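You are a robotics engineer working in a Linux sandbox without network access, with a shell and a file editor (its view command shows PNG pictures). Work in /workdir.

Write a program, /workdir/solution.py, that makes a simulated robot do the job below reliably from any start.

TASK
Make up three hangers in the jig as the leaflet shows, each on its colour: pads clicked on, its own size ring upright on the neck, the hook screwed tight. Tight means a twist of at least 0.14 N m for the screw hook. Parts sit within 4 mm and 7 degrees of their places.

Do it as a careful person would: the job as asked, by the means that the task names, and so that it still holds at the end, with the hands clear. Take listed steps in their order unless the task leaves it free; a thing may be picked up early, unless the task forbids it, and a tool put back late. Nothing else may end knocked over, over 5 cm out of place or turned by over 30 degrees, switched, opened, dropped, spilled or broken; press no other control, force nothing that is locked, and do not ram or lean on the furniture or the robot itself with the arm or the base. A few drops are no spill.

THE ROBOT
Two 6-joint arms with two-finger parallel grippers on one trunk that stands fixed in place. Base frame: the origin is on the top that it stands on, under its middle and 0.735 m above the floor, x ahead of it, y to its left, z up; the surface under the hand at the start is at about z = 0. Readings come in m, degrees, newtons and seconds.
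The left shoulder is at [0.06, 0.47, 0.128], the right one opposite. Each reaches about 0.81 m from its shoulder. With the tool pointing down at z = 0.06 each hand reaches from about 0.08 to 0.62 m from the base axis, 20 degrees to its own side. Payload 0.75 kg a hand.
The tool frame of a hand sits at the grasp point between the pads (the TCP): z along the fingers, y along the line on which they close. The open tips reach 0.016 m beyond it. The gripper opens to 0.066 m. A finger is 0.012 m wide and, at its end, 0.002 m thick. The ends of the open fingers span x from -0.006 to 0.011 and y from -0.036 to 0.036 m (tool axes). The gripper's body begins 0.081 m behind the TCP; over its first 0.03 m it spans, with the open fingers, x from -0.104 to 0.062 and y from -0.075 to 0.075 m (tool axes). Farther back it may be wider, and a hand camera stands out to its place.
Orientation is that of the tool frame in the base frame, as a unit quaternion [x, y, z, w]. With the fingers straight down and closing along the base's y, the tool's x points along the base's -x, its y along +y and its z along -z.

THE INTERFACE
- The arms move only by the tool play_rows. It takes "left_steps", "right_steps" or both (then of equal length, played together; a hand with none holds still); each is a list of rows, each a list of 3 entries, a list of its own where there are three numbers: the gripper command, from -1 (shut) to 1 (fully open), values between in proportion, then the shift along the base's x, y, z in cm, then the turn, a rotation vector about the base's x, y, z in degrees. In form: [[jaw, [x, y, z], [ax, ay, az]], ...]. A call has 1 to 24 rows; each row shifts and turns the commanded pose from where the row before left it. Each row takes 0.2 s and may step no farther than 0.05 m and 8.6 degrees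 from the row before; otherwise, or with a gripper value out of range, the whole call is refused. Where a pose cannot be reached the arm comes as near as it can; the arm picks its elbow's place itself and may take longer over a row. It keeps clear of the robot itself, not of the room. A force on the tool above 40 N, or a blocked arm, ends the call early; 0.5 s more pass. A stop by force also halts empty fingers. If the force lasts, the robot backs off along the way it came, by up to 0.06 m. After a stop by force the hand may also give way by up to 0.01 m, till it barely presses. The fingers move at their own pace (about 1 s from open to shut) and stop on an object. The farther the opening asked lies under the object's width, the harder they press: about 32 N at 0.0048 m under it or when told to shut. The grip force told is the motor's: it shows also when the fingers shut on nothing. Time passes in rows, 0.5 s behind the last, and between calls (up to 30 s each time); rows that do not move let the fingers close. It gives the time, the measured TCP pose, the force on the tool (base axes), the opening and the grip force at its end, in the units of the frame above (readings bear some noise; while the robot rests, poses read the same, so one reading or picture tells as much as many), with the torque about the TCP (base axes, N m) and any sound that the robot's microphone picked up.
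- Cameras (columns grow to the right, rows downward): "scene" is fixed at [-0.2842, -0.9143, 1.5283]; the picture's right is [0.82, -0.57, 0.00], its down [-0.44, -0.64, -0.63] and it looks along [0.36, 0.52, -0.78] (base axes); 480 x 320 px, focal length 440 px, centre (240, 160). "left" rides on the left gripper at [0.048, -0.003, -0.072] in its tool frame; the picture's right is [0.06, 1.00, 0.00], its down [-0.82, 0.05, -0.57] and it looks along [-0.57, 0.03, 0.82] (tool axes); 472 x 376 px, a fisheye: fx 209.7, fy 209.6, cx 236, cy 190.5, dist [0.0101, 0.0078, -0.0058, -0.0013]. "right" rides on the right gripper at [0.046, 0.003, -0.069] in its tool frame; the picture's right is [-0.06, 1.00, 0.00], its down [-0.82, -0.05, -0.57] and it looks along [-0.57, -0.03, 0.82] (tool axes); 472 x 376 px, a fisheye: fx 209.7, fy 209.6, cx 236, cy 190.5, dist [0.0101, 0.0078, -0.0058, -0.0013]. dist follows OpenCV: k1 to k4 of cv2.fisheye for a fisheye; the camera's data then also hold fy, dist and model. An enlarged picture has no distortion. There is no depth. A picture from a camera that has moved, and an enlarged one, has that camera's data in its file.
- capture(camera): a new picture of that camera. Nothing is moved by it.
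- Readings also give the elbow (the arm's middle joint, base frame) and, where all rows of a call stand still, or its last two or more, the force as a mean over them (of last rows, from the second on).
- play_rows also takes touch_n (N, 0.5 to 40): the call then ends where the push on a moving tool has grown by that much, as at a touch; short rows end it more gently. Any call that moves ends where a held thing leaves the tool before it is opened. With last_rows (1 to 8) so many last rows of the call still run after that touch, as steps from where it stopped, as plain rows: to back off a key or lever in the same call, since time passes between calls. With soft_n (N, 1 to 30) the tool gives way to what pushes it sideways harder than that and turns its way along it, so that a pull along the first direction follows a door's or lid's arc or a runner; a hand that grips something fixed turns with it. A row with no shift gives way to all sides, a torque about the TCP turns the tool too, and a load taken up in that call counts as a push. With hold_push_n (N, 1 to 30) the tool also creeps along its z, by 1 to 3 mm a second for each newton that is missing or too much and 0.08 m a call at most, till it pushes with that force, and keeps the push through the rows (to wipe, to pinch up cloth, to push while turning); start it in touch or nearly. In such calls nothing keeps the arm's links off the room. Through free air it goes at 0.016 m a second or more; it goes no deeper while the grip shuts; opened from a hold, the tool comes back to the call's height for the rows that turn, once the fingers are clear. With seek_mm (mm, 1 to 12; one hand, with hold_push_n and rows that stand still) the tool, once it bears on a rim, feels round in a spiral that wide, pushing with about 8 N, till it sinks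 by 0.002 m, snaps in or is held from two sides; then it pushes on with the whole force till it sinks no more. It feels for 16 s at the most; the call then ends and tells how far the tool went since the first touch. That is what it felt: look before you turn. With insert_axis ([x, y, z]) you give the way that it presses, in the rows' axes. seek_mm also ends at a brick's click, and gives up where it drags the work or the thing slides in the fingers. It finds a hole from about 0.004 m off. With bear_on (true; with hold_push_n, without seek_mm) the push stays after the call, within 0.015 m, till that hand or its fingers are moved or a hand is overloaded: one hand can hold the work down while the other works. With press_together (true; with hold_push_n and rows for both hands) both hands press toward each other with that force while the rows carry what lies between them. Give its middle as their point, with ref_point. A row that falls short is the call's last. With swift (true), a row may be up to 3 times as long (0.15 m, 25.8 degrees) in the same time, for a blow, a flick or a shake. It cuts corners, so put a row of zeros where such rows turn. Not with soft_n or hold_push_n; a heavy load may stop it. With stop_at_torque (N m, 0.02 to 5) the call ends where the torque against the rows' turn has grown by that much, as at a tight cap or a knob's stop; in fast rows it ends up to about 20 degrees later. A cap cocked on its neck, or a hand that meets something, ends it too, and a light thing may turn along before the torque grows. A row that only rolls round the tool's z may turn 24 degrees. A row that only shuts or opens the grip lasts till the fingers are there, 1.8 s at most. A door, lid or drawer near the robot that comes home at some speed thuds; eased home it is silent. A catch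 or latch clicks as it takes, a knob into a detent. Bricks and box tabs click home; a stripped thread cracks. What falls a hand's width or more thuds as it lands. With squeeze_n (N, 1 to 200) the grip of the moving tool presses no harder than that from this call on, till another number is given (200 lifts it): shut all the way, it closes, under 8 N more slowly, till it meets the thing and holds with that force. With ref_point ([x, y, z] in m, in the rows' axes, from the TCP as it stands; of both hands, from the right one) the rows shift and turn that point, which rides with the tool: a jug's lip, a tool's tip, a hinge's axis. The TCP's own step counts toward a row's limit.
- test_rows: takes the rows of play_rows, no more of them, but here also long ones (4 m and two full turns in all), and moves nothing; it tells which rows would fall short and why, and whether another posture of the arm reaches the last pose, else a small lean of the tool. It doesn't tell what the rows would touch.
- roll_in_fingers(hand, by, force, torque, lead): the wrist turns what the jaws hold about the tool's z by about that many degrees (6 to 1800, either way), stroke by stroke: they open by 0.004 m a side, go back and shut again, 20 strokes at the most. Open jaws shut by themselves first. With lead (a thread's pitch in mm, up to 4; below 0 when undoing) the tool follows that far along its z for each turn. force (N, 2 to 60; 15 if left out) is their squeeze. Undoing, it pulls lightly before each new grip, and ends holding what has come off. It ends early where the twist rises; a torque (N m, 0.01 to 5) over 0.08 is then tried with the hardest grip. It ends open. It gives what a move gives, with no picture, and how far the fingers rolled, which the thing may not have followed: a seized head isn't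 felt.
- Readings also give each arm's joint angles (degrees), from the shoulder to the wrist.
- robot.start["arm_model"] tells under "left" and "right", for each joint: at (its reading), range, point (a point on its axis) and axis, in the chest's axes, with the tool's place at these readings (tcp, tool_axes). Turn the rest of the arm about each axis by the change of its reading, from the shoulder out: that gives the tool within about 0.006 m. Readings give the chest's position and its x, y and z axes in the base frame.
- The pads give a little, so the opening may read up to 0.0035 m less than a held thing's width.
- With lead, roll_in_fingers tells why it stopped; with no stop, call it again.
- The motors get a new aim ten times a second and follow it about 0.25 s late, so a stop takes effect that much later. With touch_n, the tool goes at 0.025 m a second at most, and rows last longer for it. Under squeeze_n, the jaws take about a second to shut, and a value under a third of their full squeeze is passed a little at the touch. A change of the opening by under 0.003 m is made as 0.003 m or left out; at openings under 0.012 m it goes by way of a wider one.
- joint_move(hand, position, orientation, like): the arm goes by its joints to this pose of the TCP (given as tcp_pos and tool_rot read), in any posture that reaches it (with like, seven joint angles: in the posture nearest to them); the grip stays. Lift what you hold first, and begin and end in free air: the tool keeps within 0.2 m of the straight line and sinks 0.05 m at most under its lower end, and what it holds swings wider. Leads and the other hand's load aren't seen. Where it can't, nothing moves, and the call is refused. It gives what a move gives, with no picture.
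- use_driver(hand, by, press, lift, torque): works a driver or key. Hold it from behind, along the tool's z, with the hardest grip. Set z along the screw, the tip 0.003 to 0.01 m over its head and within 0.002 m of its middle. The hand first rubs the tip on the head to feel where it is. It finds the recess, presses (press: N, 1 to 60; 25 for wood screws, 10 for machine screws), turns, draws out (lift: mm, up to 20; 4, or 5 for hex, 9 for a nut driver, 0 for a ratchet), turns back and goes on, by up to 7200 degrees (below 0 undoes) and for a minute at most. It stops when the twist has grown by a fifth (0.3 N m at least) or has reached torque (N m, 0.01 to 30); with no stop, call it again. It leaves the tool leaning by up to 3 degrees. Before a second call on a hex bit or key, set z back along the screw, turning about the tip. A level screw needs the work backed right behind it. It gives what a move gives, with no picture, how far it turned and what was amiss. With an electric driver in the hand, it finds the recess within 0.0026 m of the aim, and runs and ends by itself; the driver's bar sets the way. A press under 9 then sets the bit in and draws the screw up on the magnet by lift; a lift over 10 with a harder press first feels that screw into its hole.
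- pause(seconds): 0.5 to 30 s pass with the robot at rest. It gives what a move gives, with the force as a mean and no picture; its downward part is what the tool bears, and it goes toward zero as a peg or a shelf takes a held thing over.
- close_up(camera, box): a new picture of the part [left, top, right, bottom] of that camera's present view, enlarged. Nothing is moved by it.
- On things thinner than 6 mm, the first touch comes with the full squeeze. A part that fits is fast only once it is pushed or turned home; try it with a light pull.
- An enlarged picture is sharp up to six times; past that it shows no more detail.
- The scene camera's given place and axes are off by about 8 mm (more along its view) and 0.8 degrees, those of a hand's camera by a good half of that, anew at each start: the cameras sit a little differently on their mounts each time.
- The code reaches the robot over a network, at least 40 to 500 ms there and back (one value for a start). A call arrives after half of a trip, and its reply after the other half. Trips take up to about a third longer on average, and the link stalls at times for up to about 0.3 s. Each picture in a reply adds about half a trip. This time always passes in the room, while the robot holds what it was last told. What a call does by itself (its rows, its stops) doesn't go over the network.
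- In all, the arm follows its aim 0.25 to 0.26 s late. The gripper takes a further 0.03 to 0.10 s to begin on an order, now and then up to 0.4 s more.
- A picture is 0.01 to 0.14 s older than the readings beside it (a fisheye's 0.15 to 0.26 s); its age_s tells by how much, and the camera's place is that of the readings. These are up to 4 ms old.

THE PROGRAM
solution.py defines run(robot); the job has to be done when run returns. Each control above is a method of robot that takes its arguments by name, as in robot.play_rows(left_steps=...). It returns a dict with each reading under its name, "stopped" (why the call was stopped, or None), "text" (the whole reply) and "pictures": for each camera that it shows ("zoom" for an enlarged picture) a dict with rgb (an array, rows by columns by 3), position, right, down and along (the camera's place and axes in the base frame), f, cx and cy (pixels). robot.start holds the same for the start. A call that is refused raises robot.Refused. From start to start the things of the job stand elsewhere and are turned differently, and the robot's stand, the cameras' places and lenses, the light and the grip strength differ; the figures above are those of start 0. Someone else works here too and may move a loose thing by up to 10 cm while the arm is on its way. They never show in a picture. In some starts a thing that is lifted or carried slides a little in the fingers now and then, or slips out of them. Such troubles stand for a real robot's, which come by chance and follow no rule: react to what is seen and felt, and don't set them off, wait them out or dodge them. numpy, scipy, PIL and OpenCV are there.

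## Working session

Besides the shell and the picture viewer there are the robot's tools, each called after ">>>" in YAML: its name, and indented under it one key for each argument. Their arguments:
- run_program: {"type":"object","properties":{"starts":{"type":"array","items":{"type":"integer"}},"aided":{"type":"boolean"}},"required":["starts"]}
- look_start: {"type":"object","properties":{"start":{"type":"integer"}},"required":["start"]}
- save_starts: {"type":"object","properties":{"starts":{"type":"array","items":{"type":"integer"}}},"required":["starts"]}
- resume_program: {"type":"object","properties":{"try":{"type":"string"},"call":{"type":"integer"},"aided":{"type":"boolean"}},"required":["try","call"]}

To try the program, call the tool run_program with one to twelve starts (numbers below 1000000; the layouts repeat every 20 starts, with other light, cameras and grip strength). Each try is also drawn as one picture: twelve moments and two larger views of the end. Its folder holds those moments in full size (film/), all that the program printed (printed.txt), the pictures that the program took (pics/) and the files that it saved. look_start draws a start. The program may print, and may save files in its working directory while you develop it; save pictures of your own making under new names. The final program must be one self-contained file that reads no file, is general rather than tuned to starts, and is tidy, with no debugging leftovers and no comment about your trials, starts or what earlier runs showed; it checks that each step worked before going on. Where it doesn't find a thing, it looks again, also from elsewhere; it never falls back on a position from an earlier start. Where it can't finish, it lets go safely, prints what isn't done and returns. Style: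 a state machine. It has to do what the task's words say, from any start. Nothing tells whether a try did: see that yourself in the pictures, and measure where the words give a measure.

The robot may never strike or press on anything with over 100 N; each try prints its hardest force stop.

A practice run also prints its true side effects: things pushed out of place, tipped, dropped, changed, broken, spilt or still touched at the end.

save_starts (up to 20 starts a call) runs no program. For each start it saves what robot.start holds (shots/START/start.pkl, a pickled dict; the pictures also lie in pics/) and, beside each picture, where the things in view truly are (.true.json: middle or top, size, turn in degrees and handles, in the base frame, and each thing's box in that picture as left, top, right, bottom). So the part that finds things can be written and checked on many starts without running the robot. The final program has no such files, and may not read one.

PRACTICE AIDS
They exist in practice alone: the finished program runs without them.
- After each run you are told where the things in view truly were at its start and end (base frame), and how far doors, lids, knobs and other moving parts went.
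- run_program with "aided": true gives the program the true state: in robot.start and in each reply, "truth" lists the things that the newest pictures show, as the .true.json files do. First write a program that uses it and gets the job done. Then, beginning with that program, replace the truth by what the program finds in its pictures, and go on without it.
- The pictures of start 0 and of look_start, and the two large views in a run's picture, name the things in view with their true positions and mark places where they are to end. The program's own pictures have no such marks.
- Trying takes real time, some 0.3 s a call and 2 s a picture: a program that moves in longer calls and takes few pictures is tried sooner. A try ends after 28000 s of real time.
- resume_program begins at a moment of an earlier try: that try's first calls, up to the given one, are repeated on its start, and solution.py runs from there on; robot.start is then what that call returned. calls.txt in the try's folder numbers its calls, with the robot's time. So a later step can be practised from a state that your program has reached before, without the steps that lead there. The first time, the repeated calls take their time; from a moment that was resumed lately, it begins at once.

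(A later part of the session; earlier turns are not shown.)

```bash
cd /workdir; sed -n 1,310p src/k_job.py
```

```text
from j_plan import *  # DEV


# ---------------------------------------------------------------------------------------------
# The job
# ---------------------------------------------------------------------------------------------

NAMES = {YELLOW: "yellow", RED: "red", BLUE: "blue"}
THREAD_DEPTH, THREAD_PITCH = 6 * MM, 1 * MM
TWIST = 0.32
SURVEY_SPOTS = [(0, 330), (0, 200), (-110, -60), (110, -60), (110, -220), (-110, -220), (-110, -380), (110, -380),
                (-170, 90), (120, 90), (-130, 440), (110, 440), (-230, -150), (-200, 260)]

# Heights over a seat, in mm: where the way in starts, where it aims, and under which the part has entered.
ENTRIES = {"hanger": (18, -2.5, 5), "pad": (15, 0.5, 5), "ring": (24, 8.5, 12.5), "hook": (26, 3.5, 9.6)}


class Seat:
    """Where one part belongs. holder is the seat of the hanger that carries it."""

    def __init__(self, name, kind, colour, offset, holder=None):
        self.name, self.kind, self.colour, self.offset = name, kind, colour, offset
        self.holder = holder or self
        self.part = None
        self.fast = self.done = False
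        self.setbacks = self.presses = 0

    @property
    def home(self):
        """Where the seat is meant to be."""
        return self.offset if self.holder is self else self.holder.offset @ self.offset

    @property
    def place(self):
        """Where the seat is, as its hanger stands."""
        return self.offset if self.holder is self else self.holder.part.place @ self.offset

    def misfit(self, place):
        """How far, and by how many degrees, a part at that pose is off the seat."""
        if self.kind in (RING_KIND, HOOK_KIND):
            return norm((place - self.place)[:3, 3]), angle(place[:3, 2], self.place[:3, 2])
        return min((gap(self.place @ twin, place) for twin in self.kind.twins), key=lambda off: off[1])

    def takes(self, place, distance, degrees):
        return np.less(self.misfit(place), (distance, degrees)).all()

    def nearest(self, place):
        """The right pose on the seat that is turned the least from this one."""
        return min(self.place @ self.kind.twins, key=lambda twin: gap(twin, place)[1])

    def perches(self, place):
        """The ways in which a part that was left about there may have come to sit."""
        if self.kind is HOOK_KIND:
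            return [place @ spin(Z * yaw) for yaw in range(0, 360, 20)]
        return [place] + [lifted(place, 5 * MM) @ about(self.kind.middle, turn(way * 16)) for way in (X, -X, Y, -Y)]


def make_seats():
    seats = []
    for colour, k in PATCHES.items():
        name = f"{NAMES[colour]} hanger"
        hanger = Seat(name, HANGER_KIND, colour, pose(np.array([k * PITCH, 0, PLATE_TOP]) * MM, turn(Z * 90)))
        seats += [hanger, Seat(f"ring of the {name}", RING_KIND, colour, pose(Z * COLLAR_TOP * MM), hanger),
                  Seat(f"hook of the {name}", HOOK_KIND, ANY, pose(Z * NECK_TOP * MM), hanger)]
        seats += [Seat(f"a pad of the {name}", PAD_KIND, ANY,
                       pose(np.array([end * PEG_AT, 0, ARM_TOP - CHANNEL_TOP]) * MM), hanger) for end in (-1, 1)]
    return seats


class Job:
    """The state machine. Each state is a method that returns the next one, or raises Trouble."""

    def __init__(self, robot):
        self.link = Link(robot)
        self.arms = [Arm(self.link, side) for side in SHOULDERS]
        self.seats = make_seats()
        self.scene = self.arm = self.seat = self.move = self.held = self.lost_at = None
        self.troubles = self.inspections = self.surveys = 0

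    def run(self, state):
        while state:
            try:
                state = state()
            except Trouble as trouble:
                print(f"{state.__name__}: {trouble}")
                self.troubles += 1
                if self.seat:
                    self.seat.setbacks += 1
                state = None if state == self.finish else self.recover if self.troubles < 40 else self.finish
        undone = [seat.name for seat in self.seats if not seat.done]
        print("Not done: " + ", ".join(undone) if undone else "All three hangers are made up.")

    # Things that several states do

    def room(self, *without):
        """What is in the way, with an allowance for parts that are yet to be found."""
        room = self.scene.room(*without)
        if any(kind is HANGER_KIND for kind, _ in self.scene.missing()):
            room.heights = np.maximum(room.heights, 0.11)
        return room

    def use(self, arm):
        """Parks the arm that is at work, if it is the other one."""
        if self.arm not in (arm, None):
            self.arm.travel(self.room(), park(self.arm))
        self.arm = arm

    def watch(self, spot, distance, slant=0, side=None):
        """Brings the handier camera to bear on a spot. Tells whether either could be."""
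        room = self.room()
        options = [(*arm.viewpoint(room, spot, distance, slant, side), arm) for arm in self.arms]
        cost, joints, arm = min(options, key=lambda option: option[0] + (option[2] is not self.arm))
        if np.isfinite(cost):
            self.use(arm)
            arm.travel(room, joints)
            arm.grip(WIDE)
        return np.isfinite(cost)

    def overview(self):
        return self.arm.overview(self.scene.items())

    def close_view(self, part):
        return self.arm.look(None if part.kind is HANGER_KIND else put(part.place, part.kind.hull))

    def forget(self, part):
        self.scene.parts.remove(part)
        self.lost_at = part.centre
        for seat in self.seats:
            if seat.part is part:
                seat.part, seat.done = None, False

    def loose(self):
        return [part for part in self.scene.parts if not any(seat.part is part for seat in self.seats)]

    def riders(self, holder):
        return [seat.part for seat in self.seats if seat.holder is holder is not seat and seat.part]

    def place_hanger(self, holder, place):
        motion = place @ inv(holder.part.place)
        for part in [holder.part, *self.riders(holder)]:
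            part.place = tidy(motion @ part.place)

    def follow_hanger(self, holder, *views):
        """Fits a hanger in the jig: upright, fallen against a rail, or with an end out. Tells whether it is there."""
        hanger, best = holder.part, None
        snug, slack = np.array([(0.8, 0.5, 0.1, 0.3, 0.05, 0.2), (3, 3, 1, 2, 0.5, 1.5)]) * (MM, MM, MM, 1, 1, 1)
        for way, spread, doubt in ((np.eye(4), snug, 0), *((spin(X * lean), snug, 0.08) for lean in (-7.5, 7.5)),
                                   *((lifted(spin(Y * rise), 6 * MM), slack, 0.2) for rise in (-2.5, 2.5))):
            fit = Fit(views, [(hanger.shape, np.eye(4))], holder.nearest(hanger.place) @ way, spread, (14, 7, 4, 3),
                      self.scene.items(hanger))
            fit.rank = fit.share - doubt
            if best is None or fit.rank > best.rank:
                best = fit
            if best.rank > 0.85:
                break
        if best.share > 0.5 and best.count > 30:
            self.place_hanger(holder, best.pivot)
            return True
        return False

    def feel_grip(self):
        if abs(self.arm.width - self.move.width) > 4.5 * MM:
            raise Trouble(f"the {self.move.part.kind.name} is not in the fingers")

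    def look_in_hand(self):
        """Notes how the part sits in the fingers, between which it may have slid. Returns the view."""
        part = self.move.part
        self.feel_grip()
        part.place = expected = self.arm.tool @ self.held
        view = self.close_view(part)
        axes = view.tool[:3, :3]
        fit = self.scene.match(view, part, [expected], np.array([2, 0.7, 2]) * MM, (3, 5, 3), 3 * MM, axes=axes)
        if fit.score < part.kind.least_share + 0.2:
            slid = [about(put(view.tool, TIP), turn(axes[:, 1] * tilt)) @ expected for tilt in range(-30, 31, 10)]
            wider = self.scene.match(view, part, slid, np.array([5, 1, 5]) * MM, (5, 8, 5), 7 * MM, axes=axes)
            doubt = 0.05 + (0.1 + gap(wider.place, expected)[1] / 300) * (part.kind is HOOK_KIND)
            fit = wider if wider.score - doubt > max(fit.score, part.kind.least_share) else fit
        part.place = fit.place if fit.good else expected
        self.held = inv(view.tool) @ part.place
        return view

    def let_go(self):
        arm = self.arm
        arm.grip(min(arm.width + 0.012, WIDE))
        self.held = None
        arm.slide(backed(arm.tool, APPROACH))

    # States: getting to know the place

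    def calibrate(self):
        for arm in self.arms:
            calibrate_camera(arm)
        for arm in self.arms:
            calibrate_joints(arm)
            arm.follow([park(arm)])
        self.scene = Scene(self.arms)
        return self.survey

    def survey(self):
        """Looks over the table, again and again from other places, till no part is missing."""
        spots = [np.array([x, y, BOARD_TOP]) * MM for x, y in SURVEY_SPOTS]
        if self.lost_at is not None:
            self.search_seats()
            spots = sorted([self.lost_at * (X + Y) + Z * BOARD_TOP * MM, *spots],
                           key=lambda spot: norm(spot - self.lost_at))
        self.surveys += 1
        for distance, slant, offset in ((0.28, 0, 0), (0.24, 24, 0.08), (0.3, 30, -0.08)):
            for spot in spots:
                if not self.scene.missing():
                    return self.choose
                spot = spot + turn(Z * 55 * self.surveys) @ X * offset
                on_jig = self.lost_at is not None and abs(spot[1]) < 0.25
                if self.watch(spot, distance, slant):
                    self.scene.search(self.arm, spot, (14 * MM, 42 * MM) if on_jig else (14 * MM,))
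        return self.choose

    def search_seats(self):
        """A part that was lost near its seat may have come to rest on it."""
        for seat in self.seats:
            if (seat.holder is not seat and seat.holder.part and not seat.part
                    and self.scene.lacks(seat.kind, seat.colour) and norm(seat.place[:3, 3] - self.lost_at) < 0.07
                    and self.watch(put(seat.place, seat.kind.middle), 0.22, 36)):
                self.follow_hanger(seat.holder, self.overview())
                places = [place for height in (3, 15) for place in seat.perches(lifted(seat.place, height * MM))]
                part = self.scene.examine(self.arm, seat.kind, seat.colour, places)
                if part and part.top_known and seat.takes(part.place, 9 * MM, 10):
                    seat.part, seat.fast = part, seat.kind is RING_KIND

    def make_room(self):
        """Moves aside the small parts that would be hard to get at once the jig is full."""
        full = Room([(seat.kind.shapes[seat.colour], seat.home) for seat in self.seats], self.scene.ground)
        for part in self.loose():
            if part.chances_to_shift and (ease(self.arms, full, part)
                                          > ease(self.arms, self.scene.room(part), part) + 2 * REGRIP):
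                part.chances_to_shift -= 1
                self.move = plan_move(self.arms, self.scene, [part])
                if self.move:
                    return self.approach
            part.chances_to_shift = 0
        return self.choose

    def read_ring(self):
        """Reads the lettering of a ring, which tells its top from its bottom."""
        ring = self.move.part
        standing = abs(ring.place[2, 2]) > 0.6
        for side in (None, 0, 120, 240, 60, 180, 300):
            if self.watch(ring.centre, 0.18, 48 if standing else 0 if side is None else 24, side):
                self.overview()
                view = self.close_view(ring)
                if not self.scene.match(view, ring, [ring.place], 3 * MM, 8, 5 * MM, True).good:
                    self.forget(ring)
                    return self.survey
                self.scene.read_top(view, ring)
                if ring.top_known:
                    return self.choose
        ring.top_known = True
        return self.choose

    def choose(self):
        """Takes the next step of the leaflet: hangers, then pads, then rings, then hooks."""
        if any(part.chances_to_shift for part in self.loose()):
            return self.make_room
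        seats = [seat for seat in self.seats
                 if not seat.done and seat.setbacks < 8 and (seat.holder is seat or seat.holder.part)]
        if not seats:
            return self.inspect
        self.seat = seat = min(seats, key=lambda seat: (KINDS.index(seat.kind), -round(seat.place[1, 3], 1),
                                                        -seat.place[0, 3]))
        if seat.part:
            return self.check
        parts = [part for part in self.loose() if part.kind is seat.kind and part.colour == seat.colour]
        if not parts:
            seat.setbacks += 3
            return self.survey
        goals = seat.place[None]
        if seat.kind is HOOK_KIND:
            yaws = range(0, 180, 180 if seat.setbacks < 3 else 15)
            goals = np.array([lifted(seat.place, THREAD_DEPTH) @ spin(Z * yaw) for yaw in yaws])
        self.move = plan_move(self.arms, self.scene, parts, goals) or self.clearing(parts)
        seat.setbacks += 0.5
        return self.approach if self.move.part.top_known else self.read_ring

    def clearing(self, parts):
        """A move that takes a loose part away from those that cannot be got at."""
        for other in self.loose():
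            if other not in parts and min(norm(other.centre - part.centre) for part in parts) < 0.09:
                move = plan_move(self.arms, self.scene, [other])
                if move:
                    return move
        if self.seat.setbacks > 3:
            self.forget(parts[0])
        raise Trouble(f"there is no way to fetch the {self.seat.name}")

    # States: fetching a part

    def approach(self):
        move, part, arm = self.move, self.move.part, self.move.arm
        self.use(arm)
        arm.opening = min(move.width + 0.014, WIDE)
        arm.travel(self.room(), arm.kinematics.joints(backed(part.place @ move.grip, APPROACH + 5 * MM)))
        expected, view = part.place, self.overview()
        view = view if part.kind is HANGER_KIND else self.close_view(part)
        places = [expected]
        if part.kind is PAD_KIND:
            places.append(expected @ about(part.kind.middle, turn(X * 180)))
        if not self.scene.match(view, part, places, 3 * MM, 6, 5 * MM, True).good:
            self.forget(part)
            return self.survey
        room, tool = self.scene.room(part), lifted(part.place @ move.grip, 1.5 * MM)
        if gap(expected, part.place)[0] > 8 * MM or np.isinf(strain(arm, room, tool, move.width)):
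```

```bash
cd /workdir; sed -n 311,620p src/k_job.py
```

```text
            return self.choose
        if not room.admits(tool, arm.opening, 2 * MM, 0):
            arm.grip(move.width + 7 * MM)
        return self.grasp

    def grasp(self):
        move, part, arm = self.move, self.move.part, self.arm
        move.origin, tool = part.place, part.place @ move.grip
        if not (arm.slide(backed(tool, 0.012)) and arm.slide(tool, 0.004)):
            raise Trouble("the fingers ran into something")
        arm.pinch()
        self.feel_grip()
        held = inv(arm.tool) @ part.place
        self.held = pose(-Y * (held @ move.grip)[1, 3]) @ held
        arm.slide(lifted(arm.tool, APPROACH))
        self.look_in_hand()
        return self.carry

    def carry(self):
        """Brings the part over its goal, and looks at both."""
        move, part, arm = self.move, self.move.part, self.arm
        room = self.scene.room(part)
        goals = move.goal @ part.kind.twins
        costs = strain(arm, room, lifted(goals, 3 * MM) @ inv(self.held), move.width)
        if np.isinf(costs.min()):
            raise Trouble("the grip does not suit the goal")
        move.goal = goals[np.argmin(costs)]
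        arm.travel(room, arm.kinematics.joints(lifted(move.goal, 0.03) @ inv(self.held)),
                   put(self.held, part.kind.points))
        return self.insert if move.final else self.put_down

    def put_down(self):
        part, arm = self.move.part, self.arm
        self.look_in_hand()
        tool = self.move.goal @ inv(self.held)
        arm.slide(lifted(tool, 0.012))
        arm.slide(lifted(tool, -1 * MM), 0.004)
        self.feel_grip()
        part.place = self.move.goal
        self.let_go()
        return self.choose

    # States: fitting it

    def sight_seat(self):
        """Looks at the seat and at the part in the hand. Returns the tool pose that joins them."""
        seat, part = self.seat, self.move.part
        part.place = self.arm.tool @ self.held
        view = self.overview()
        close = self.look_in_hand()
        if seat.holder is not seat:
            self.follow_hanger(seat.holder, view, close)
        yaw = heading((inv(seat.place) @ self.move.goal)[:3, 0])
        return seat.place @ spin(Z * yaw) @ inv(self.held)

    def insert(self):
        """Dips the part towards its seat, each time a little elsewhere, till it enters."""
        seat, part, arm = self.seat, self.move.part, self.arm
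        start, aim, entered = np.multiply(ENTRIES[part.kind.name], MM)
        self.link.sounds.clear()
        blocked = 0
        for attempt in range(24):
            home, axis = self.sight_seat(), seat.place[:3, 2]
            offset = turn(Z * 137.5 * attempt) @ X * 0.55 * MM * math.sqrt(max(attempt - 1, 0))
            arm.slide(pose(offset + axis * start) @ home)
            if self.height_over_seat() > start + 4 * MM:
                blocked += 1
            else:
                arm.slide(pose(offset + axis * aim) @ home, 0.004)
                if self.link.heard("snap") or self.has_sunk_to(entered):
                    break
            arm.slide(pose(axis * (start + 8 * MM)) @ home)
            arm.anchor()
            if blocked > 2 + attempt / 2:
                raise Trouble(f"something is in the way of the {seat.name}")
        else:
            raise Trouble(f"the {part.kind.name} does not enter")
        if part.kind is RING_KIND:
            arm.slide(pose(axis * 1.5 * MM) @ home, 0.004)
        elif part.kind is PAD_KIND:
            arm.shift(-axis * 5 * MM)
            arm.play([arm.neutral])
        yaw = heading((inv(seat.place) @ part.place)[:3, 0])
        part.place = seat.place @ pose(Z * THREAD_DEPTH * (part.kind is HOOK_KIND), turn(Z * yaw))
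        seat.part, seat.fast = part, part.kind in (HANGER_KIND, RING_KIND) or self.link.heard("snap")
        self.let_go()
        return self.check

    def height_over_seat(self):
        self.feel_grip()
        return put(inv(self.seat.place) @ self.arm.tool, self.held[:3, 3])[2]

    def has_sunk_to(self, height):
        """Whether the hand is low enough, and the part has not just slid up between the fingers."""
        return self.height_over_seat() < height and self.look_in_hand() and self.height_over_seat() < height

    def sight_part(self):
        """Finds the part on its seat, from where the arm is or else from other places."""
        seat, part = self.seat, self.seat.part
        for side in (None, 180, 120, 240, 0):
            if side is not None and not self.watch(part.centre, 0.22, 48 if part.kind is HOOK_KIND else 24, side):
                continue
            view = self.overview()
            if part.kind is HANGER_KIND:
                if self.follow_hanger(seat, view):
                    return True
                continue
            self.follow_hanger(seat.holder, view)
            view = self.close_view(part)
            if self.scene.match(view, part, seat.perches(part.place), 2 * MM, (2, 2, 8), 5 * MM).good:
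                return True
        return False

    def check(self):
        """Sees how the part sits, and what is left to do about it."""
        seat, part = self.seat, self.seat.part
        seen = self.sight_part() and seat.misfit(part.place)[0] < 10 * MM
        if not (seen or seat.fast and part.kind in (PAD_KIND, HOOK_KIND)):
            self.forget(part)
            raise Trouble(f"the {seat.name} is not where it was put")
        if not seat.holder.takes(seat.holder.part.place, 3.5 * MM, 3.5) and seat.setbacks < 6:
            return self.straighten
        if not seat.fast and part.kind is HOOK_KIND:
            return self.screw
        if not seat.takes(part.place, 3.5 * MM + MM * (not seat.fast), 6.5):
            distance, degrees = seat.misfit(part.place)
            if part.kind is RING_KIND or not seat.fast:
                seat.part = None
            raise Trouble(f"the {seat.name} is off by {distance / MM:.1f} mm and {degrees:.0f} degrees")
        if not seat.fast:
            return self.press
        seat.done = True
        return self.choose

    def press(self):
        """Presses a pad home with the shut fingertips."""
        seat, pad = self.seat, self.seat.part
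        room = self.room()
        top = put(seat.place, Z * (PAD_TOP + 5) * MM)
        tools = np.array([pose(top, pointing(yaw, lean)) @ pose(-TIP)
                          for yaw in range(0, 360, 15) for lean in (0, 8, 16, 24)])
        tools = lifted(tools, 4 * MM)
        costs = np.array([strain(arm, room, tools, 0) + (arm is not self.arm) for arm in self.arms])
        costs += np.array([np.abs(arm.kinematics.joints(tools) - arm.joints).max(1) / 300 for arm in self.arms])
        if np.isinf(costs.min()):
            raise Trouble("the pad is out of reach")
        arm, tool = np.unravel_index(np.argmin(costs), costs.shape)
        arm, tool = self.arms[arm], tools[tool]
        self.use(arm)
        arm.travel(room, arm.kinematics.joints(lifted(tool, 0.025)))
        arm.grip(0.003)
        arm.slide(tool, 0.006)
        self.link.sounds.clear()
        idle = arm.reading("ft_force")[2]
        for _ in range(20):
            if not arm.shift(-Z * 6 * MM) or self.link.heard("snap"):
                break
            push, astray = arm.reading("ft_force")[2] - idle, put(arm.tool, TIP) - top
            if push > 36 or push > 15 and (astray[2] > 3 * MM or norm(astray[:2]) > 9 * MM):
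                break
        seat.fast = self.link.heard("snap")
        arm.slide(lifted(tool, 0.035))
        arm.aim_known = False
        arm.grip(0.045)
        if not seat.fast:
            seat.presses += 1
            if seat.presses % 2 == 0:
                seat.part = None
            raise Trouble("the pad did not click")
        pad.place = seat.nearest(pad.place)
        return self.check

    def screw(self):
        """Turns a hook by its loop, half a turn at a time, till the twist has risen."""
        seat, hook = self.seat, self.seat.part
        room = self.scene.room(hook)
        arm = min(self.arms, key=lambda arm: crown(arm, room, hook)[0] + 8 * (arm is not self.arm))
        self.use(arm)
        arm.opening = 0.025
        yaw, height = heading((inv(seat.place) @ hook.place)[:3, 0]), put(inv(seat.place), hook.place[:3, 3])[2]
        for stroke in range(17):
            hook.place = seat.place @ pose(Z * max(height, 0), turn(Z * yaw))
            if seat.fast:
                self.watch(hook.centre, 0.22, 48, heading(hook.place[:3, 1] * -np.sign(hook.place[0, 1])))
                return self.check
            tool = crown(arm, room, hook)[1]
            if tool is None:
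                raise Trouble("the hook is out of reach")
            if stroke == 0:
                arm.travel(self.room(), arm.kinematics.joints(lifted(tool, 0.03)))
                self.follow_hanger(seat.holder, self.overview())
            arm.follow([arm.kinematics.joints(lifted(tool, 0.025))])
            arm.slide(tool, 0.006)
            arm.grip(0.005)
            before = arm.joints[5]
            seat.fast = arm.twist(min(188, JOINT_HIGH[5] - before), TWIST)
            turned = arm.joints[5] - before - 8
            across = heading(inv(seat.place)[:3, :3] @ arm.tool[:3, 1]) + 90 + 5
            turned -= wrap(across - (yaw - turned), 180)
            yaw, height = yaw - turned, height - THREAD_PITCH * turned / 360
            arm.grip(0.025)
            arm.slide(lifted(arm.tool, 0.025))
            arm.anchor()
        raise Trouble("the hook does not get tight")

    def straighten(self):
        """Takes a hanger that is askew in the jig by its arch, and sets it right."""
        holder = self.seat.holder
        hanger, room = holder.part, self.scene.room(holder.part)
        self.seat.setbacks += 1
        upright = holder.nearest(hanger.place)
        tools = np.array([upright, hanger.place])[:, None] @ STEADYING_GRIPS
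        costs = np.array([strain(arm, room, tools, 0.012).sum(0) + (arm is not self.arm) for arm in self.arms])
        costs += 50 * np.abs(STEADYING_GRIPS[:, 0, 3])
        if np.isinf(costs.min()):
            raise Trouble("the hanger cannot be got at")
        arm, grip = np.unravel_index(np.argmin(costs), costs.shape)
        arm, grip = self.arms[arm], STEADYING_GRIPS[grip]
        self.use(arm)
        arm.opening = 0.03
        arm.travel(self.room(), arm.kinematics.joints(backed(hanger.place @ grip, APPROACH)))
        self.follow_hanger(holder, self.overview())
        arm.slide(blend(hanger.place, upright, 0.5) @ grip, 0.006)
        arm.pinch()
        arm.slide(lifted(upright @ grip, hanger.place[2, 3] - upright[2, 3]), 0.002)
        arm.slide(lifted(upright @ grip, -2 * MM), 0.002)
        self.place_hanger(holder, upright)
        self.let_go()
        return self.check

    # States: mishaps, and the end

    def recover(self):
        """Frees the hand. What it holds is set down; what it has lost is looked for."""
        if self.scene is None:
            return self.calibrate if self.troubles < 3 else self.finish
        arm = self.arm
        if arm is None:
            return self.choose
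        if self.held is not None and abs(arm.width - self.move.width) < 4.5 * MM:
            return self.unload
        if self.held is not None:
            self.move.part.place = arm.tool @ self.held
            self.forget(self.move.part)
            self.held = None
        arm.grip(min(max(arm.opening, arm.width + 0.012), WIDE))
        arm.withdraw(self.room())
        return self.survey if self.scene.missing() and self.lost_at is not None else self.choose

    def unload(self):
        """Finds the part in the hand a place to rest; failing that, lowers it where it is."""
        move, part, arm = self.move, self.move.part, self.arm
        room = self.scene.room(part)
        arm.withdraw(room)
        rests = np.array([*rest_places(room, self.scene.ground, part.kind, len(REST_SPOTS)), move.origin])
        costs = strain(arm, room, lifted(rests[:, None] @ part.kind.twins, 3 * MM) @ inv(self.held), move.width)
        costs[-1] += 2 * REGRIP
        if np.isfinite(costs).any() and move.unloadings < 2:
            move.unloadings += 1
            move.goal, move.final = rests[np.argmin(costs.min(1))], False
            return self.carry
        self.lay_down()
        self.forget(part)
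        return self.survey

    def lay_down(self):
        arm, part = self.arm, self.move.part
        drop = self.scene.room(part).headroom(arm.tool, put(self.held, part.kind.points), 0)
        arm.follow(arm.line(arm.tool, lifted(arm.tool, -float(drop))), touch_n=12)
        part.place = arm.tool @ self.held
        self.let_go()

    def inspect(self):
        """Makes sure that no hanger has been left leaning."""
        self.inspections += 1
        holders = [seat for seat in self.seats if seat.holder is seat and seat.done]
        for holder in holders * (self.inspections < 4):
            if self.watch(put(holder.place, Z * 0.03), 0.3) and self.follow_hanger(holder, self.overview()):
                holder.done = holder.takes(holder.part.place, 3.5 * MM, 3.5)
        return self.finish if all(holder.done for holder in holders) else self.choose

    def finish(self):
        if self.held is not None:
            self.lay_down()
        if self.arm:
            self.arm.withdraw(self.room())
            self.use(None)


def run(robot):
    job = Job(robot)
    job.run(job.calibrate)
```

```bash
cd /workdir; cat src/h_kinds.py src/j_plan.py src/d_parts.py
```

```text
from g_setup import *  # DEV


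# ---------------------------------------------------------------------------------------------
# Kinds of parts: how they can lie, and how they can be held
# ---------------------------------------------------------------------------------------------

TIP = np.array([3.5, 0, 16]) * MM
TIPPINGS = [np.array([turn((a * step, b * step, 0)) for a in range(-2, 3) for b in range(-2, 3)])
            for step in (3, 3, 3, 3, 3, 3, 1, 0.5)]


def pinches(point, closing, leans, width, cost=0.0, depth=0.0, along=-Z):
    """Grips that close along a line through a point, the fingers leaning about that line.

    The fingertips go past the point by depth. Each grip is (tool pose, width, cost).
    """
    grips = []
    for side, lean in itertools.product((1, -1), leans):
        fingers = turn(closing * lean) @ along
        rotation = np.column_stack([np.cross(side * closing, fingers), side * closing, fingers])
        grips.append((pose(np.multiply(point, MM) - rotation @ (TIP - Z * depth * MM), rotation), width * MM, cost))
    return grips


class Kind:
    """What parts of one sort have in common.

    rests lists how such a part can lie on a level top, as rotation vectors; the commonest come first.
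    twins are the turns about its own z that leave it as good as it was; alike tells what they make of each grip.
    least_share is how much of its outline a picture has to show where it is thought to be.
    """

    def __init__(self, name, shapes, count, least_share, weight_at, rests, twins, grips):
        self.name, self.shapes, self.count, self.least_share = name, shapes, count, least_share
        self.middle = Z * weight_at * MM
        self.twins = np.array([spin(Z * yaw) for yaw in twins])
        self.grips, self.widths, self.costs = map(np.array, zip(*grips))
        flat = self.grips.reshape(-1, 16)
        self.alike = np.array([cKDTree(flat).query((twin @ self.grips).reshape(-1, 16))[1] for twin in self.twins])
        shape = next(iter(shapes.values()))
        self.hull = Lump(np.vstack([lump.points for lump in shape.lumps])).points
        points = np.vstack([self.hull, shape.samples[:, :3]])
        self.points = points[np.unique(np.floor(points / (3 * MM)), axis=0, return_index=True)[1]]
        self.rests = [self.laid(turn(vector), np.zeros(3)) for vector in rests]

    def laid(self, rotation, spot):
        """The pose, so turned, that has its middle over a spot and its lowest point at that height."""
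        return pose(spot - rotation @ self.middle * (X + Y) - Z * (self.hull @ rotation[2]).min(), rotation)

    def settled(self, place, room):
        """The pose into which the part tips from this one, on what stands below."""
        centre, rotation = put(place, self.middle), place[:3, :3]
        for tilts in TIPPINGS:
            spokes = (self.points - self.middle) @ np.swapaxes(tilts @ rotation, 1, 2)
            heights = (room.level(spokes + centre) - spokes[..., 2]).max(1)
            best = np.argmin(heights - 10 * MM * tilts[:, 2, 2])
            rotation = tilts[best] @ rotation
        return pose((*centre[:2], heights[best]), rotation) @ pose(-self.middle)


HANGER_KIND = Kind(
    "hanger", HANGERS, 3, 0.55, 33, [(0, 0, 0), (84, 0, 0)], (0, 180),
    [*pinches((27, 0, 51), Y, range(-20, 41, 10), 11.7), *pinches((-27, 0, 51), Y, range(-40, 21, 10), 11.7),
     *pinches((0, 0, 81), X, (*range(-75, -29, 15), *range(30, 76, 15)), 14.9, 4, depth=3)])
PAD_KIND = Kind(
    "pad", {ANY: PAD}, 6, 0.56, 10, [(0, 0, 0), (90, 0, 0), (180, 0, 0), (0, 90, 0)], (0, 180),
    [*pinches((0, 0, 4.5), Y, range(-50, 51, 10), 33.6), *pinches((0, 0, 8), Y, range(-50, 51, 10), 33.6, 1),
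     *pinches((0, 0, 7), Y, (*range(-180, -59, 15), *range(60, 180, 15)), 33.6, 2, depth=2),
     *pinches((0, 0, 10), X, range(-180, 180, 15), 45, 3, depth=3)])
RING_KIND = Kind(
    "ring", RINGS, 3, 0.55, RING_TOP / 2, [(0, 0, 0), (90, 0, 0)], range(0, 360, 15),
    [grip for yaw in range(0, 180, 15) for grip in
     pinches((0, 0, RING_TOP / 2), turn(Z * yaw) @ Y, range(-180, 180, 15), 27, depth=2.5)])
HOOK_KIND = Kind(
    "hook", {ANY: HOOK}, 3, 0.39, 24, [(99, 0, 0), (-99, 0, 0)], (0, 180),
    [*(grip for yaw in range(-30, 31, 10) for grip in pinches(
        (0, 0, 1.5), turn(Z * yaw) @ X, (*range(-135, -44, 10), *range(45, 136, 10)), 20, abs(yaw) / 20, depth=3)),
     *pinches((0, 0, 15), X, (*range(-115, -44, 10), *range(45, 116, 10)), 2 * WIRE, 4, depth=3),
     *(grip for radial in hinge(1, -np.arange(-10, 191, 20)) @ X for grip in pinches(
         LOOP_RADIUS * radial + LOOP_AT * Z, radial, (*range(-130, -49, 10), *range(50, 131, 10)), 2 * WIRE, 5,
         depth=1.2, along=-np.cross(radial, Y)))])
STEADYING_GRIPS = np.array([grip for end, (x, z) in itertools.product((1, -1), ((27, 51), (60, 27)))
                            for grip, _, _ in pinches((end * x, 0, z), Y, range(-40, 41, 10), 11.7)])
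KINDS = (HANGER_KIND, PAD_KIND, RING_KIND, HOOK_KIND)


class Part:
    def __init__(self, kind, colour, place):
        self.kind, self.colour, self.place = kind, colour, place
        self.shape = kind.shapes[colour]
        self.top_known = kind is not RING_KIND
        self.chances_to_shift = 0 if kind is HANGER_KIND else 2

    @property
    def centre(self):
        return put(self.place, self.kind.middle)
from i_find import *  # DEV


# ---------------------------------------------------------------------------------------------
# Choosing an arm and a grip, and a place to set a part down where one grip will not do
# ---------------------------------------------------------------------------------------------

APPROACH = 0.035
REGRIP = 4.0
REST_SPOTS = np.array([(-222, 0), (-222, -90), (-222, 90), (-60, -230), (40, -250), (-90, -330), (0, 240), (10, -350),
                       (-222, -200), (0, 330), (-225, 200), (-235, -300)]) * MM


def strain(arm, room, tools, width):
    """How ill each tool pose suits the arm for taking or leaving a thing that wide; inf where it cannot."""
    flat = tools.reshape(-1, 4, 4)
    costs = np.full(len(flat), np.inf)
    chosen = np.flatnonzero(flat[:, 2, 2] < -0.1)
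    ways = np.stack([flat[chosen], backed(flat[chosen], APPROACH), lifted(flat[chosen], APPROACH)])
    joints = arm.kinematics.joints(ways)
    slack = leeway(joints).min(0)
    for first in range(0, len(chosen), 2000):
        batch = first + np.flatnonzero(slack[first:first + 2000] > 1)
        for way, margin, under in ((0, 1 * MM, 0), (1, 3 * MM, 2 * MM), (2, 3 * MM, 2 * MM)):
            batch = batch[arm.clear(room, joints[way, batch], width + 7 * MM, margin, under)]
        roomy = arm.clear(room, joints[0, batch], width + 14 * MM, 4 * MM, 0)
        lean = np.degrees(np.arccos(-flat[chosen[batch], 2, 2].clip(-1, 1)))
        stretch = (62 - joints[:, batch, 2].min(0)).clip(0)
        costs[chosen[batch]] = (lean / 35) ** 2 + 2 * ~roomy + 4 / (1 + slack[batch] / 2) + (stretch / 8) ** 2
    return costs.reshape(tools.shape[:-2])


def grip_costs(arms, room, kind, places):
    """The strain for each place of a part, each arm and each grip."""
    costs = np.empty((len(places), len(arms), len(kind.grips)))
    for (n, arm), width in itertools.product(enumerate(arms), np.unique(kind.widths)):
        chosen = kind.widths == width
        costs[:, n, chosen] = strain(arm, room, places[:, None] @ kind.grips[chosen], width)
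    return costs


def rest_places(room, ground, kind, spots=5):
    """Poses in which a part can be left on free and level spots."""
    places = []
    for spot in REST_SPOTS:
        level = float(ground.level(spot))
        free = []
        for rest in kind.rests[:2]:
            span = 360 // len(kind.twins) if rest[2, 2] > 0.99 else 360
            for yaw in range(0, span, 30):
                place = kind.laid(turn(Z * yaw) @ rest[:3, :3], np.append(spot, level))
                points = put(place, kind.points)
                if room.level(points, 0.02).max() < level + MM and ground.level(points).min() > level - MM:
                    free.append(place)
        places += [free] * bool(free)
    return np.reshape(sum(places[:spots], []), (-1, 4, 4))


def ease(arms, room, part):
    """The least strain with which a part can be taken."""
    return (grip_costs(arms, room, part.kind, part.place[None]) + part.kind.costs).min()


class Move:
    """One part taken with one grip, to be left at a goal: its seat if final, else a place to rest."""

    def __init__(self, cost, part, arm, grip, goal, final):
        self.cost, self.part, self.arm, self.goal, self.final = cost, part, arm, goal, final
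        self.grip, self.width = part.kind.grips[grip], part.kind.widths[grip]
        self.origin, self.unloadings = part.place, 0


def plan_move(arms, scene, parts, goals=np.zeros((0, 4, 4))):
    """The best next move to bring one of the parts to one of the goals.

    Without goals, the part is only to be got out of the way. None if there is no move.
    A grip on bare wire will do to move a part aside, but is too unsteady for fitting it.
    """
    kind, room = parts[0].kind, scene.room(*parts)
    takes = np.array([grip_costs(arms, scene.room(part), kind, part.place[None])[0] for part in parts]) + kind.costs

    def with_twins(costs):
        return np.min([costs[..., alike] for alike in kind.alike], 0)

    def best(places, leaves, final):
        if not len(places):
            return Move(np.inf, parts[0], None, 0, None, final)
        totals = takes[:, None] + leaves
        part, place, arm, grip = np.unravel_index(np.argmin(totals), totals.shape)
        return Move(totals.min(), parts[part], arms[arm], grip, places[place], final)

    leaves = with_twins(grip_costs(arms, room, kind, goals)) + np.where(kind.widths < 5 * MM, np.inf, 0)
    move = best(goals, leaves, True)
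    if move.cost > takes.min() + REGRIP + 2 + leaves.min(initial=np.inf) or not np.isfinite(move.cost):
        rests = rest_places(scene.room(), scene.ground, kind)
        retakes = grip_costs(arms, room, kind, rests)
        stops = values = with_twins(retakes)
        onward = leaves.min(0, initial=np.inf)
        for _ in range(3 * bool(len(goals))):
            values = stops + (retakes + kind.costs + onward).min((1, 2), keepdims=True) + REGRIP
            onward = np.minimum(onward, values.min(0, initial=np.inf))
        move = min(move, best(rests, values, False), key=lambda option: option.cost)
    return move if np.isfinite(move.cost) else None


def crown(arm, room, hook):
    """The cost and the tool pose for turning a hook: the slot between the fingers over the top of its loop."""
    top = put(hook.place, Z * (LOOP_AT + LOOP_RADIUS) * MM)
    outward = unit((top - arm.kinematics.shoulder[:3, 3]) * (X + Y))
    for lean in range(0, 41, 2):
        along = turn(np.cross(outward, Z) * lean) @ -Z
        closing = unit(np.cross(along, hook.place[:3, 0]))
        tools = np.array([pose(top - along * 6 * MM, np.column_stack([np.cross(y, along), y, along]))
                          for y in (closing, -closing)])
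        joints = arm.kinematics.joints(tools)
        first = np.argmin(np.where(joints[:, 5] < JOINT_LOW[5], np.inf, joints[:, 5]))
        stroke = np.linspace(joints[first], joints[first] * (1 - JOINT[5]) + JOINT[5] * JOINT_HIGH[5], 12)
        raised = arm.kinematics.joints(lifted(tools[first], APPROACH))
        if joints[first, 2] > 62 and leeway(raised) > -1 and arm.clear(room, stroke, 0.025, 2 * MM).all():
            return lean, tools[first]
    return np.inf, None
from c_models import *  # DEV


# ---------------------------------------------------------------------------------------------
# The parts. Each has z up as it sits in the finished hanger, and x along the hanger.
# ---------------------------------------------------------------------------------------------

NECK_TOP, COLLAR_TOP, PEG_AT, PEG_TOP, ARM_TOP = 88.2, 72.3, 114.0, 33.0, 26.0
CHANNEL_TOP, PAD_TOP, PAD_END = 9.0, 21.0, 22.76
RING_RADIUS, RING_TOP = 13.5, 14.6
STUB, LOOP_AT, LOOP_RADIUS, WIRE = 12.0, 50.0, 21.0, 2.1


def make_hanger(colour):
    hanger = Shape(1.5)
    sections = [(13, 44.2, 72, 5.87), (22, 42.5, 70.2, 5.87), (31, 38, 65.5, 5.87), (42, 29.8, 57, 5.87),
                (55, 18.2, 44.6, 5.87), (66, 9.1, 35.6, 5.87), (74, 4.3, 30.3, 5.87), (82, 1.4, 27.1, 5.87),
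                (90, 0, ARM_TOP, 5.87), (136, 0, ARM_TOP, 5.87), (140, 2.8, 21.7, 4.74)]
    bevel = 0.84
    half = np.array([[(x, side * y, z) for side in (1, -1) for y, z in (
        (wide - bevel, low), (wide, low + bevel), (wide, high - bevel), (wide - bevel, high))[::side]]
        for x, low, high, wide in sections])
    loops = np.concatenate([half[::-1] * [-1, 1, 1], half])
    hanger.loft(loops, colour, 60, solid=False)
    for pair in zip(loops, loops[1:]):
        hanger.lump(pair)
    hanger.lathe([(11.04, 68.2), (11.04, COLLAR_TOP)], ANY, spacing=0.7)
    hanger.lathe([(7.46, COLLAR_TOP - 1), (7.46, NECK_TOP)], ANY, spacing=0.7)
    hanger.mark(circle(3.38, NECK_TOP, 16), DARK, 0.7)
    for end in (-1, 1):
        hanger.lathe([(3, ARM_TOP - 1), (3, PEG_TOP - 1.5), (2, PEG_TOP)], ANY, (end * PEG_AT, 0, 0), 16, spacing=0.7)
    return hanger


def pad_plan():
    way = circle(1, 0, 40) @ turn(Z * 4.5)
    return way * (np.abs(way) ** 3.5).sum(1, keepdims=True) ** (-1 / 3.5) * (22.9, 17, 0)


def make_pad():
    pad = Shape(2.5)
    plan = pad_plan()
    loops = np.array([plan * scale + Z * z for scale, z in ((0.97, 0), (1, 11.1), (0.8, 17.9), (0.5, 19.9), (0.1, PAD_TOP))])
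    pad.loft(loops, PALE, 70, solid=False)
    pad.samples = pad.samples[(np.abs(pad.samples[:, 1]) > 6.7 * MM) | (pad.samples[:, 2] > CHANNEL_TOP * MM)]
    for side in (-1, 1):
        mouth = np.array([(side * PAD_END, y, z) for y, z in ((-6.5, 0), (-6.5, CHANNEL_TOP), (6.5, CHANNEL_TOP), (6.5, 0))])
        pad.edges(mouth[:-1], mouth[1:], np.tile(side * X, (3, 1)), np.array([Y, -Z, -Y]), PALE, 1, 0.8)
        lip = np.array([(-PAD_END, side * 6.5, 0), (PAD_END, side * 6.5, 0)])
        pad.edges(lip[:1], lip[1:], -Z[None], -side * Y[None], PALE, 1, 1.5)
        foot = np.vstack([plan[side * plan[:, 1] > 6.5], lip])
        pad.lump([foot * 0.97, foot + Z * 11])
    loops[0, :, 2] = CHANNEL_TOP
    pad.lump(loops)
    return pad


def make_ring(colour):
    ring = Shape(1)
    profile = [(8.1, 0), (RING_RADIUS, 0), (RING_RADIUS, RING_TOP), (8.1, RING_TOP)]
    ring.lathe(profile + profile[:1], colour, solid=False)
    ring.samples[np.hypot(*ring.samples[:, :2].T) < 10 * MM, 12] = ANY
    loops = np.array([circle(radius, z, 16) for radius, z in profile])
    for k in range(16):
        ring.lump(loops[:, [k - 1, k]])
    return ring


def wire_path():
    """The middle line of the hook, from the flange to the open end."""
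    steps = np.radians(np.linspace(-39, 206, 13))
    loop = LOOP_RADIUS * np.column_stack([np.cos(steps), 0 * steps, np.sin(steps)]) + Z * LOOP_AT
    return np.vstack([Z * 4, Z * 22, loop])


def make_hook():
    hook = Shape(1.3)
    path = wire_path()
    legs = unit(np.diff(path, axis=0))
    along = unit(np.vstack([legs[:1], legs[1:] + legs[:-1], legs[-1:]]))
    across = np.cross(Y, along) / np.append(1, (along[1:] * legs).sum(1))[:, None]
    rim = circle(WIRE, 0, 12)
    loops = path[:, None] + rim[:, :1] * across[:, None] + rim[:, 1:2] * Y
    hook.loft(loops, METAL, 179, solid=False)
    for pair in zip(loops, loops[1:]):
        hook.lump(pair)
    hook.lathe([(10, 0), (10, 3), (3, 5)], METAL, spacing=0.7)
    hook.lathe([(2, -STUB), (3, 1.5 - STUB), (3, 0.5)], METAL, sides=16, crease=179, spacing=0.7)
    return hook


HANGERS = {colour: make_hanger(colour) for colour in PATCHES}
RINGS = {colour: make_ring(colour) for colour in PATCHES}
PAD, HOOK = make_pad(), make_hook()
```

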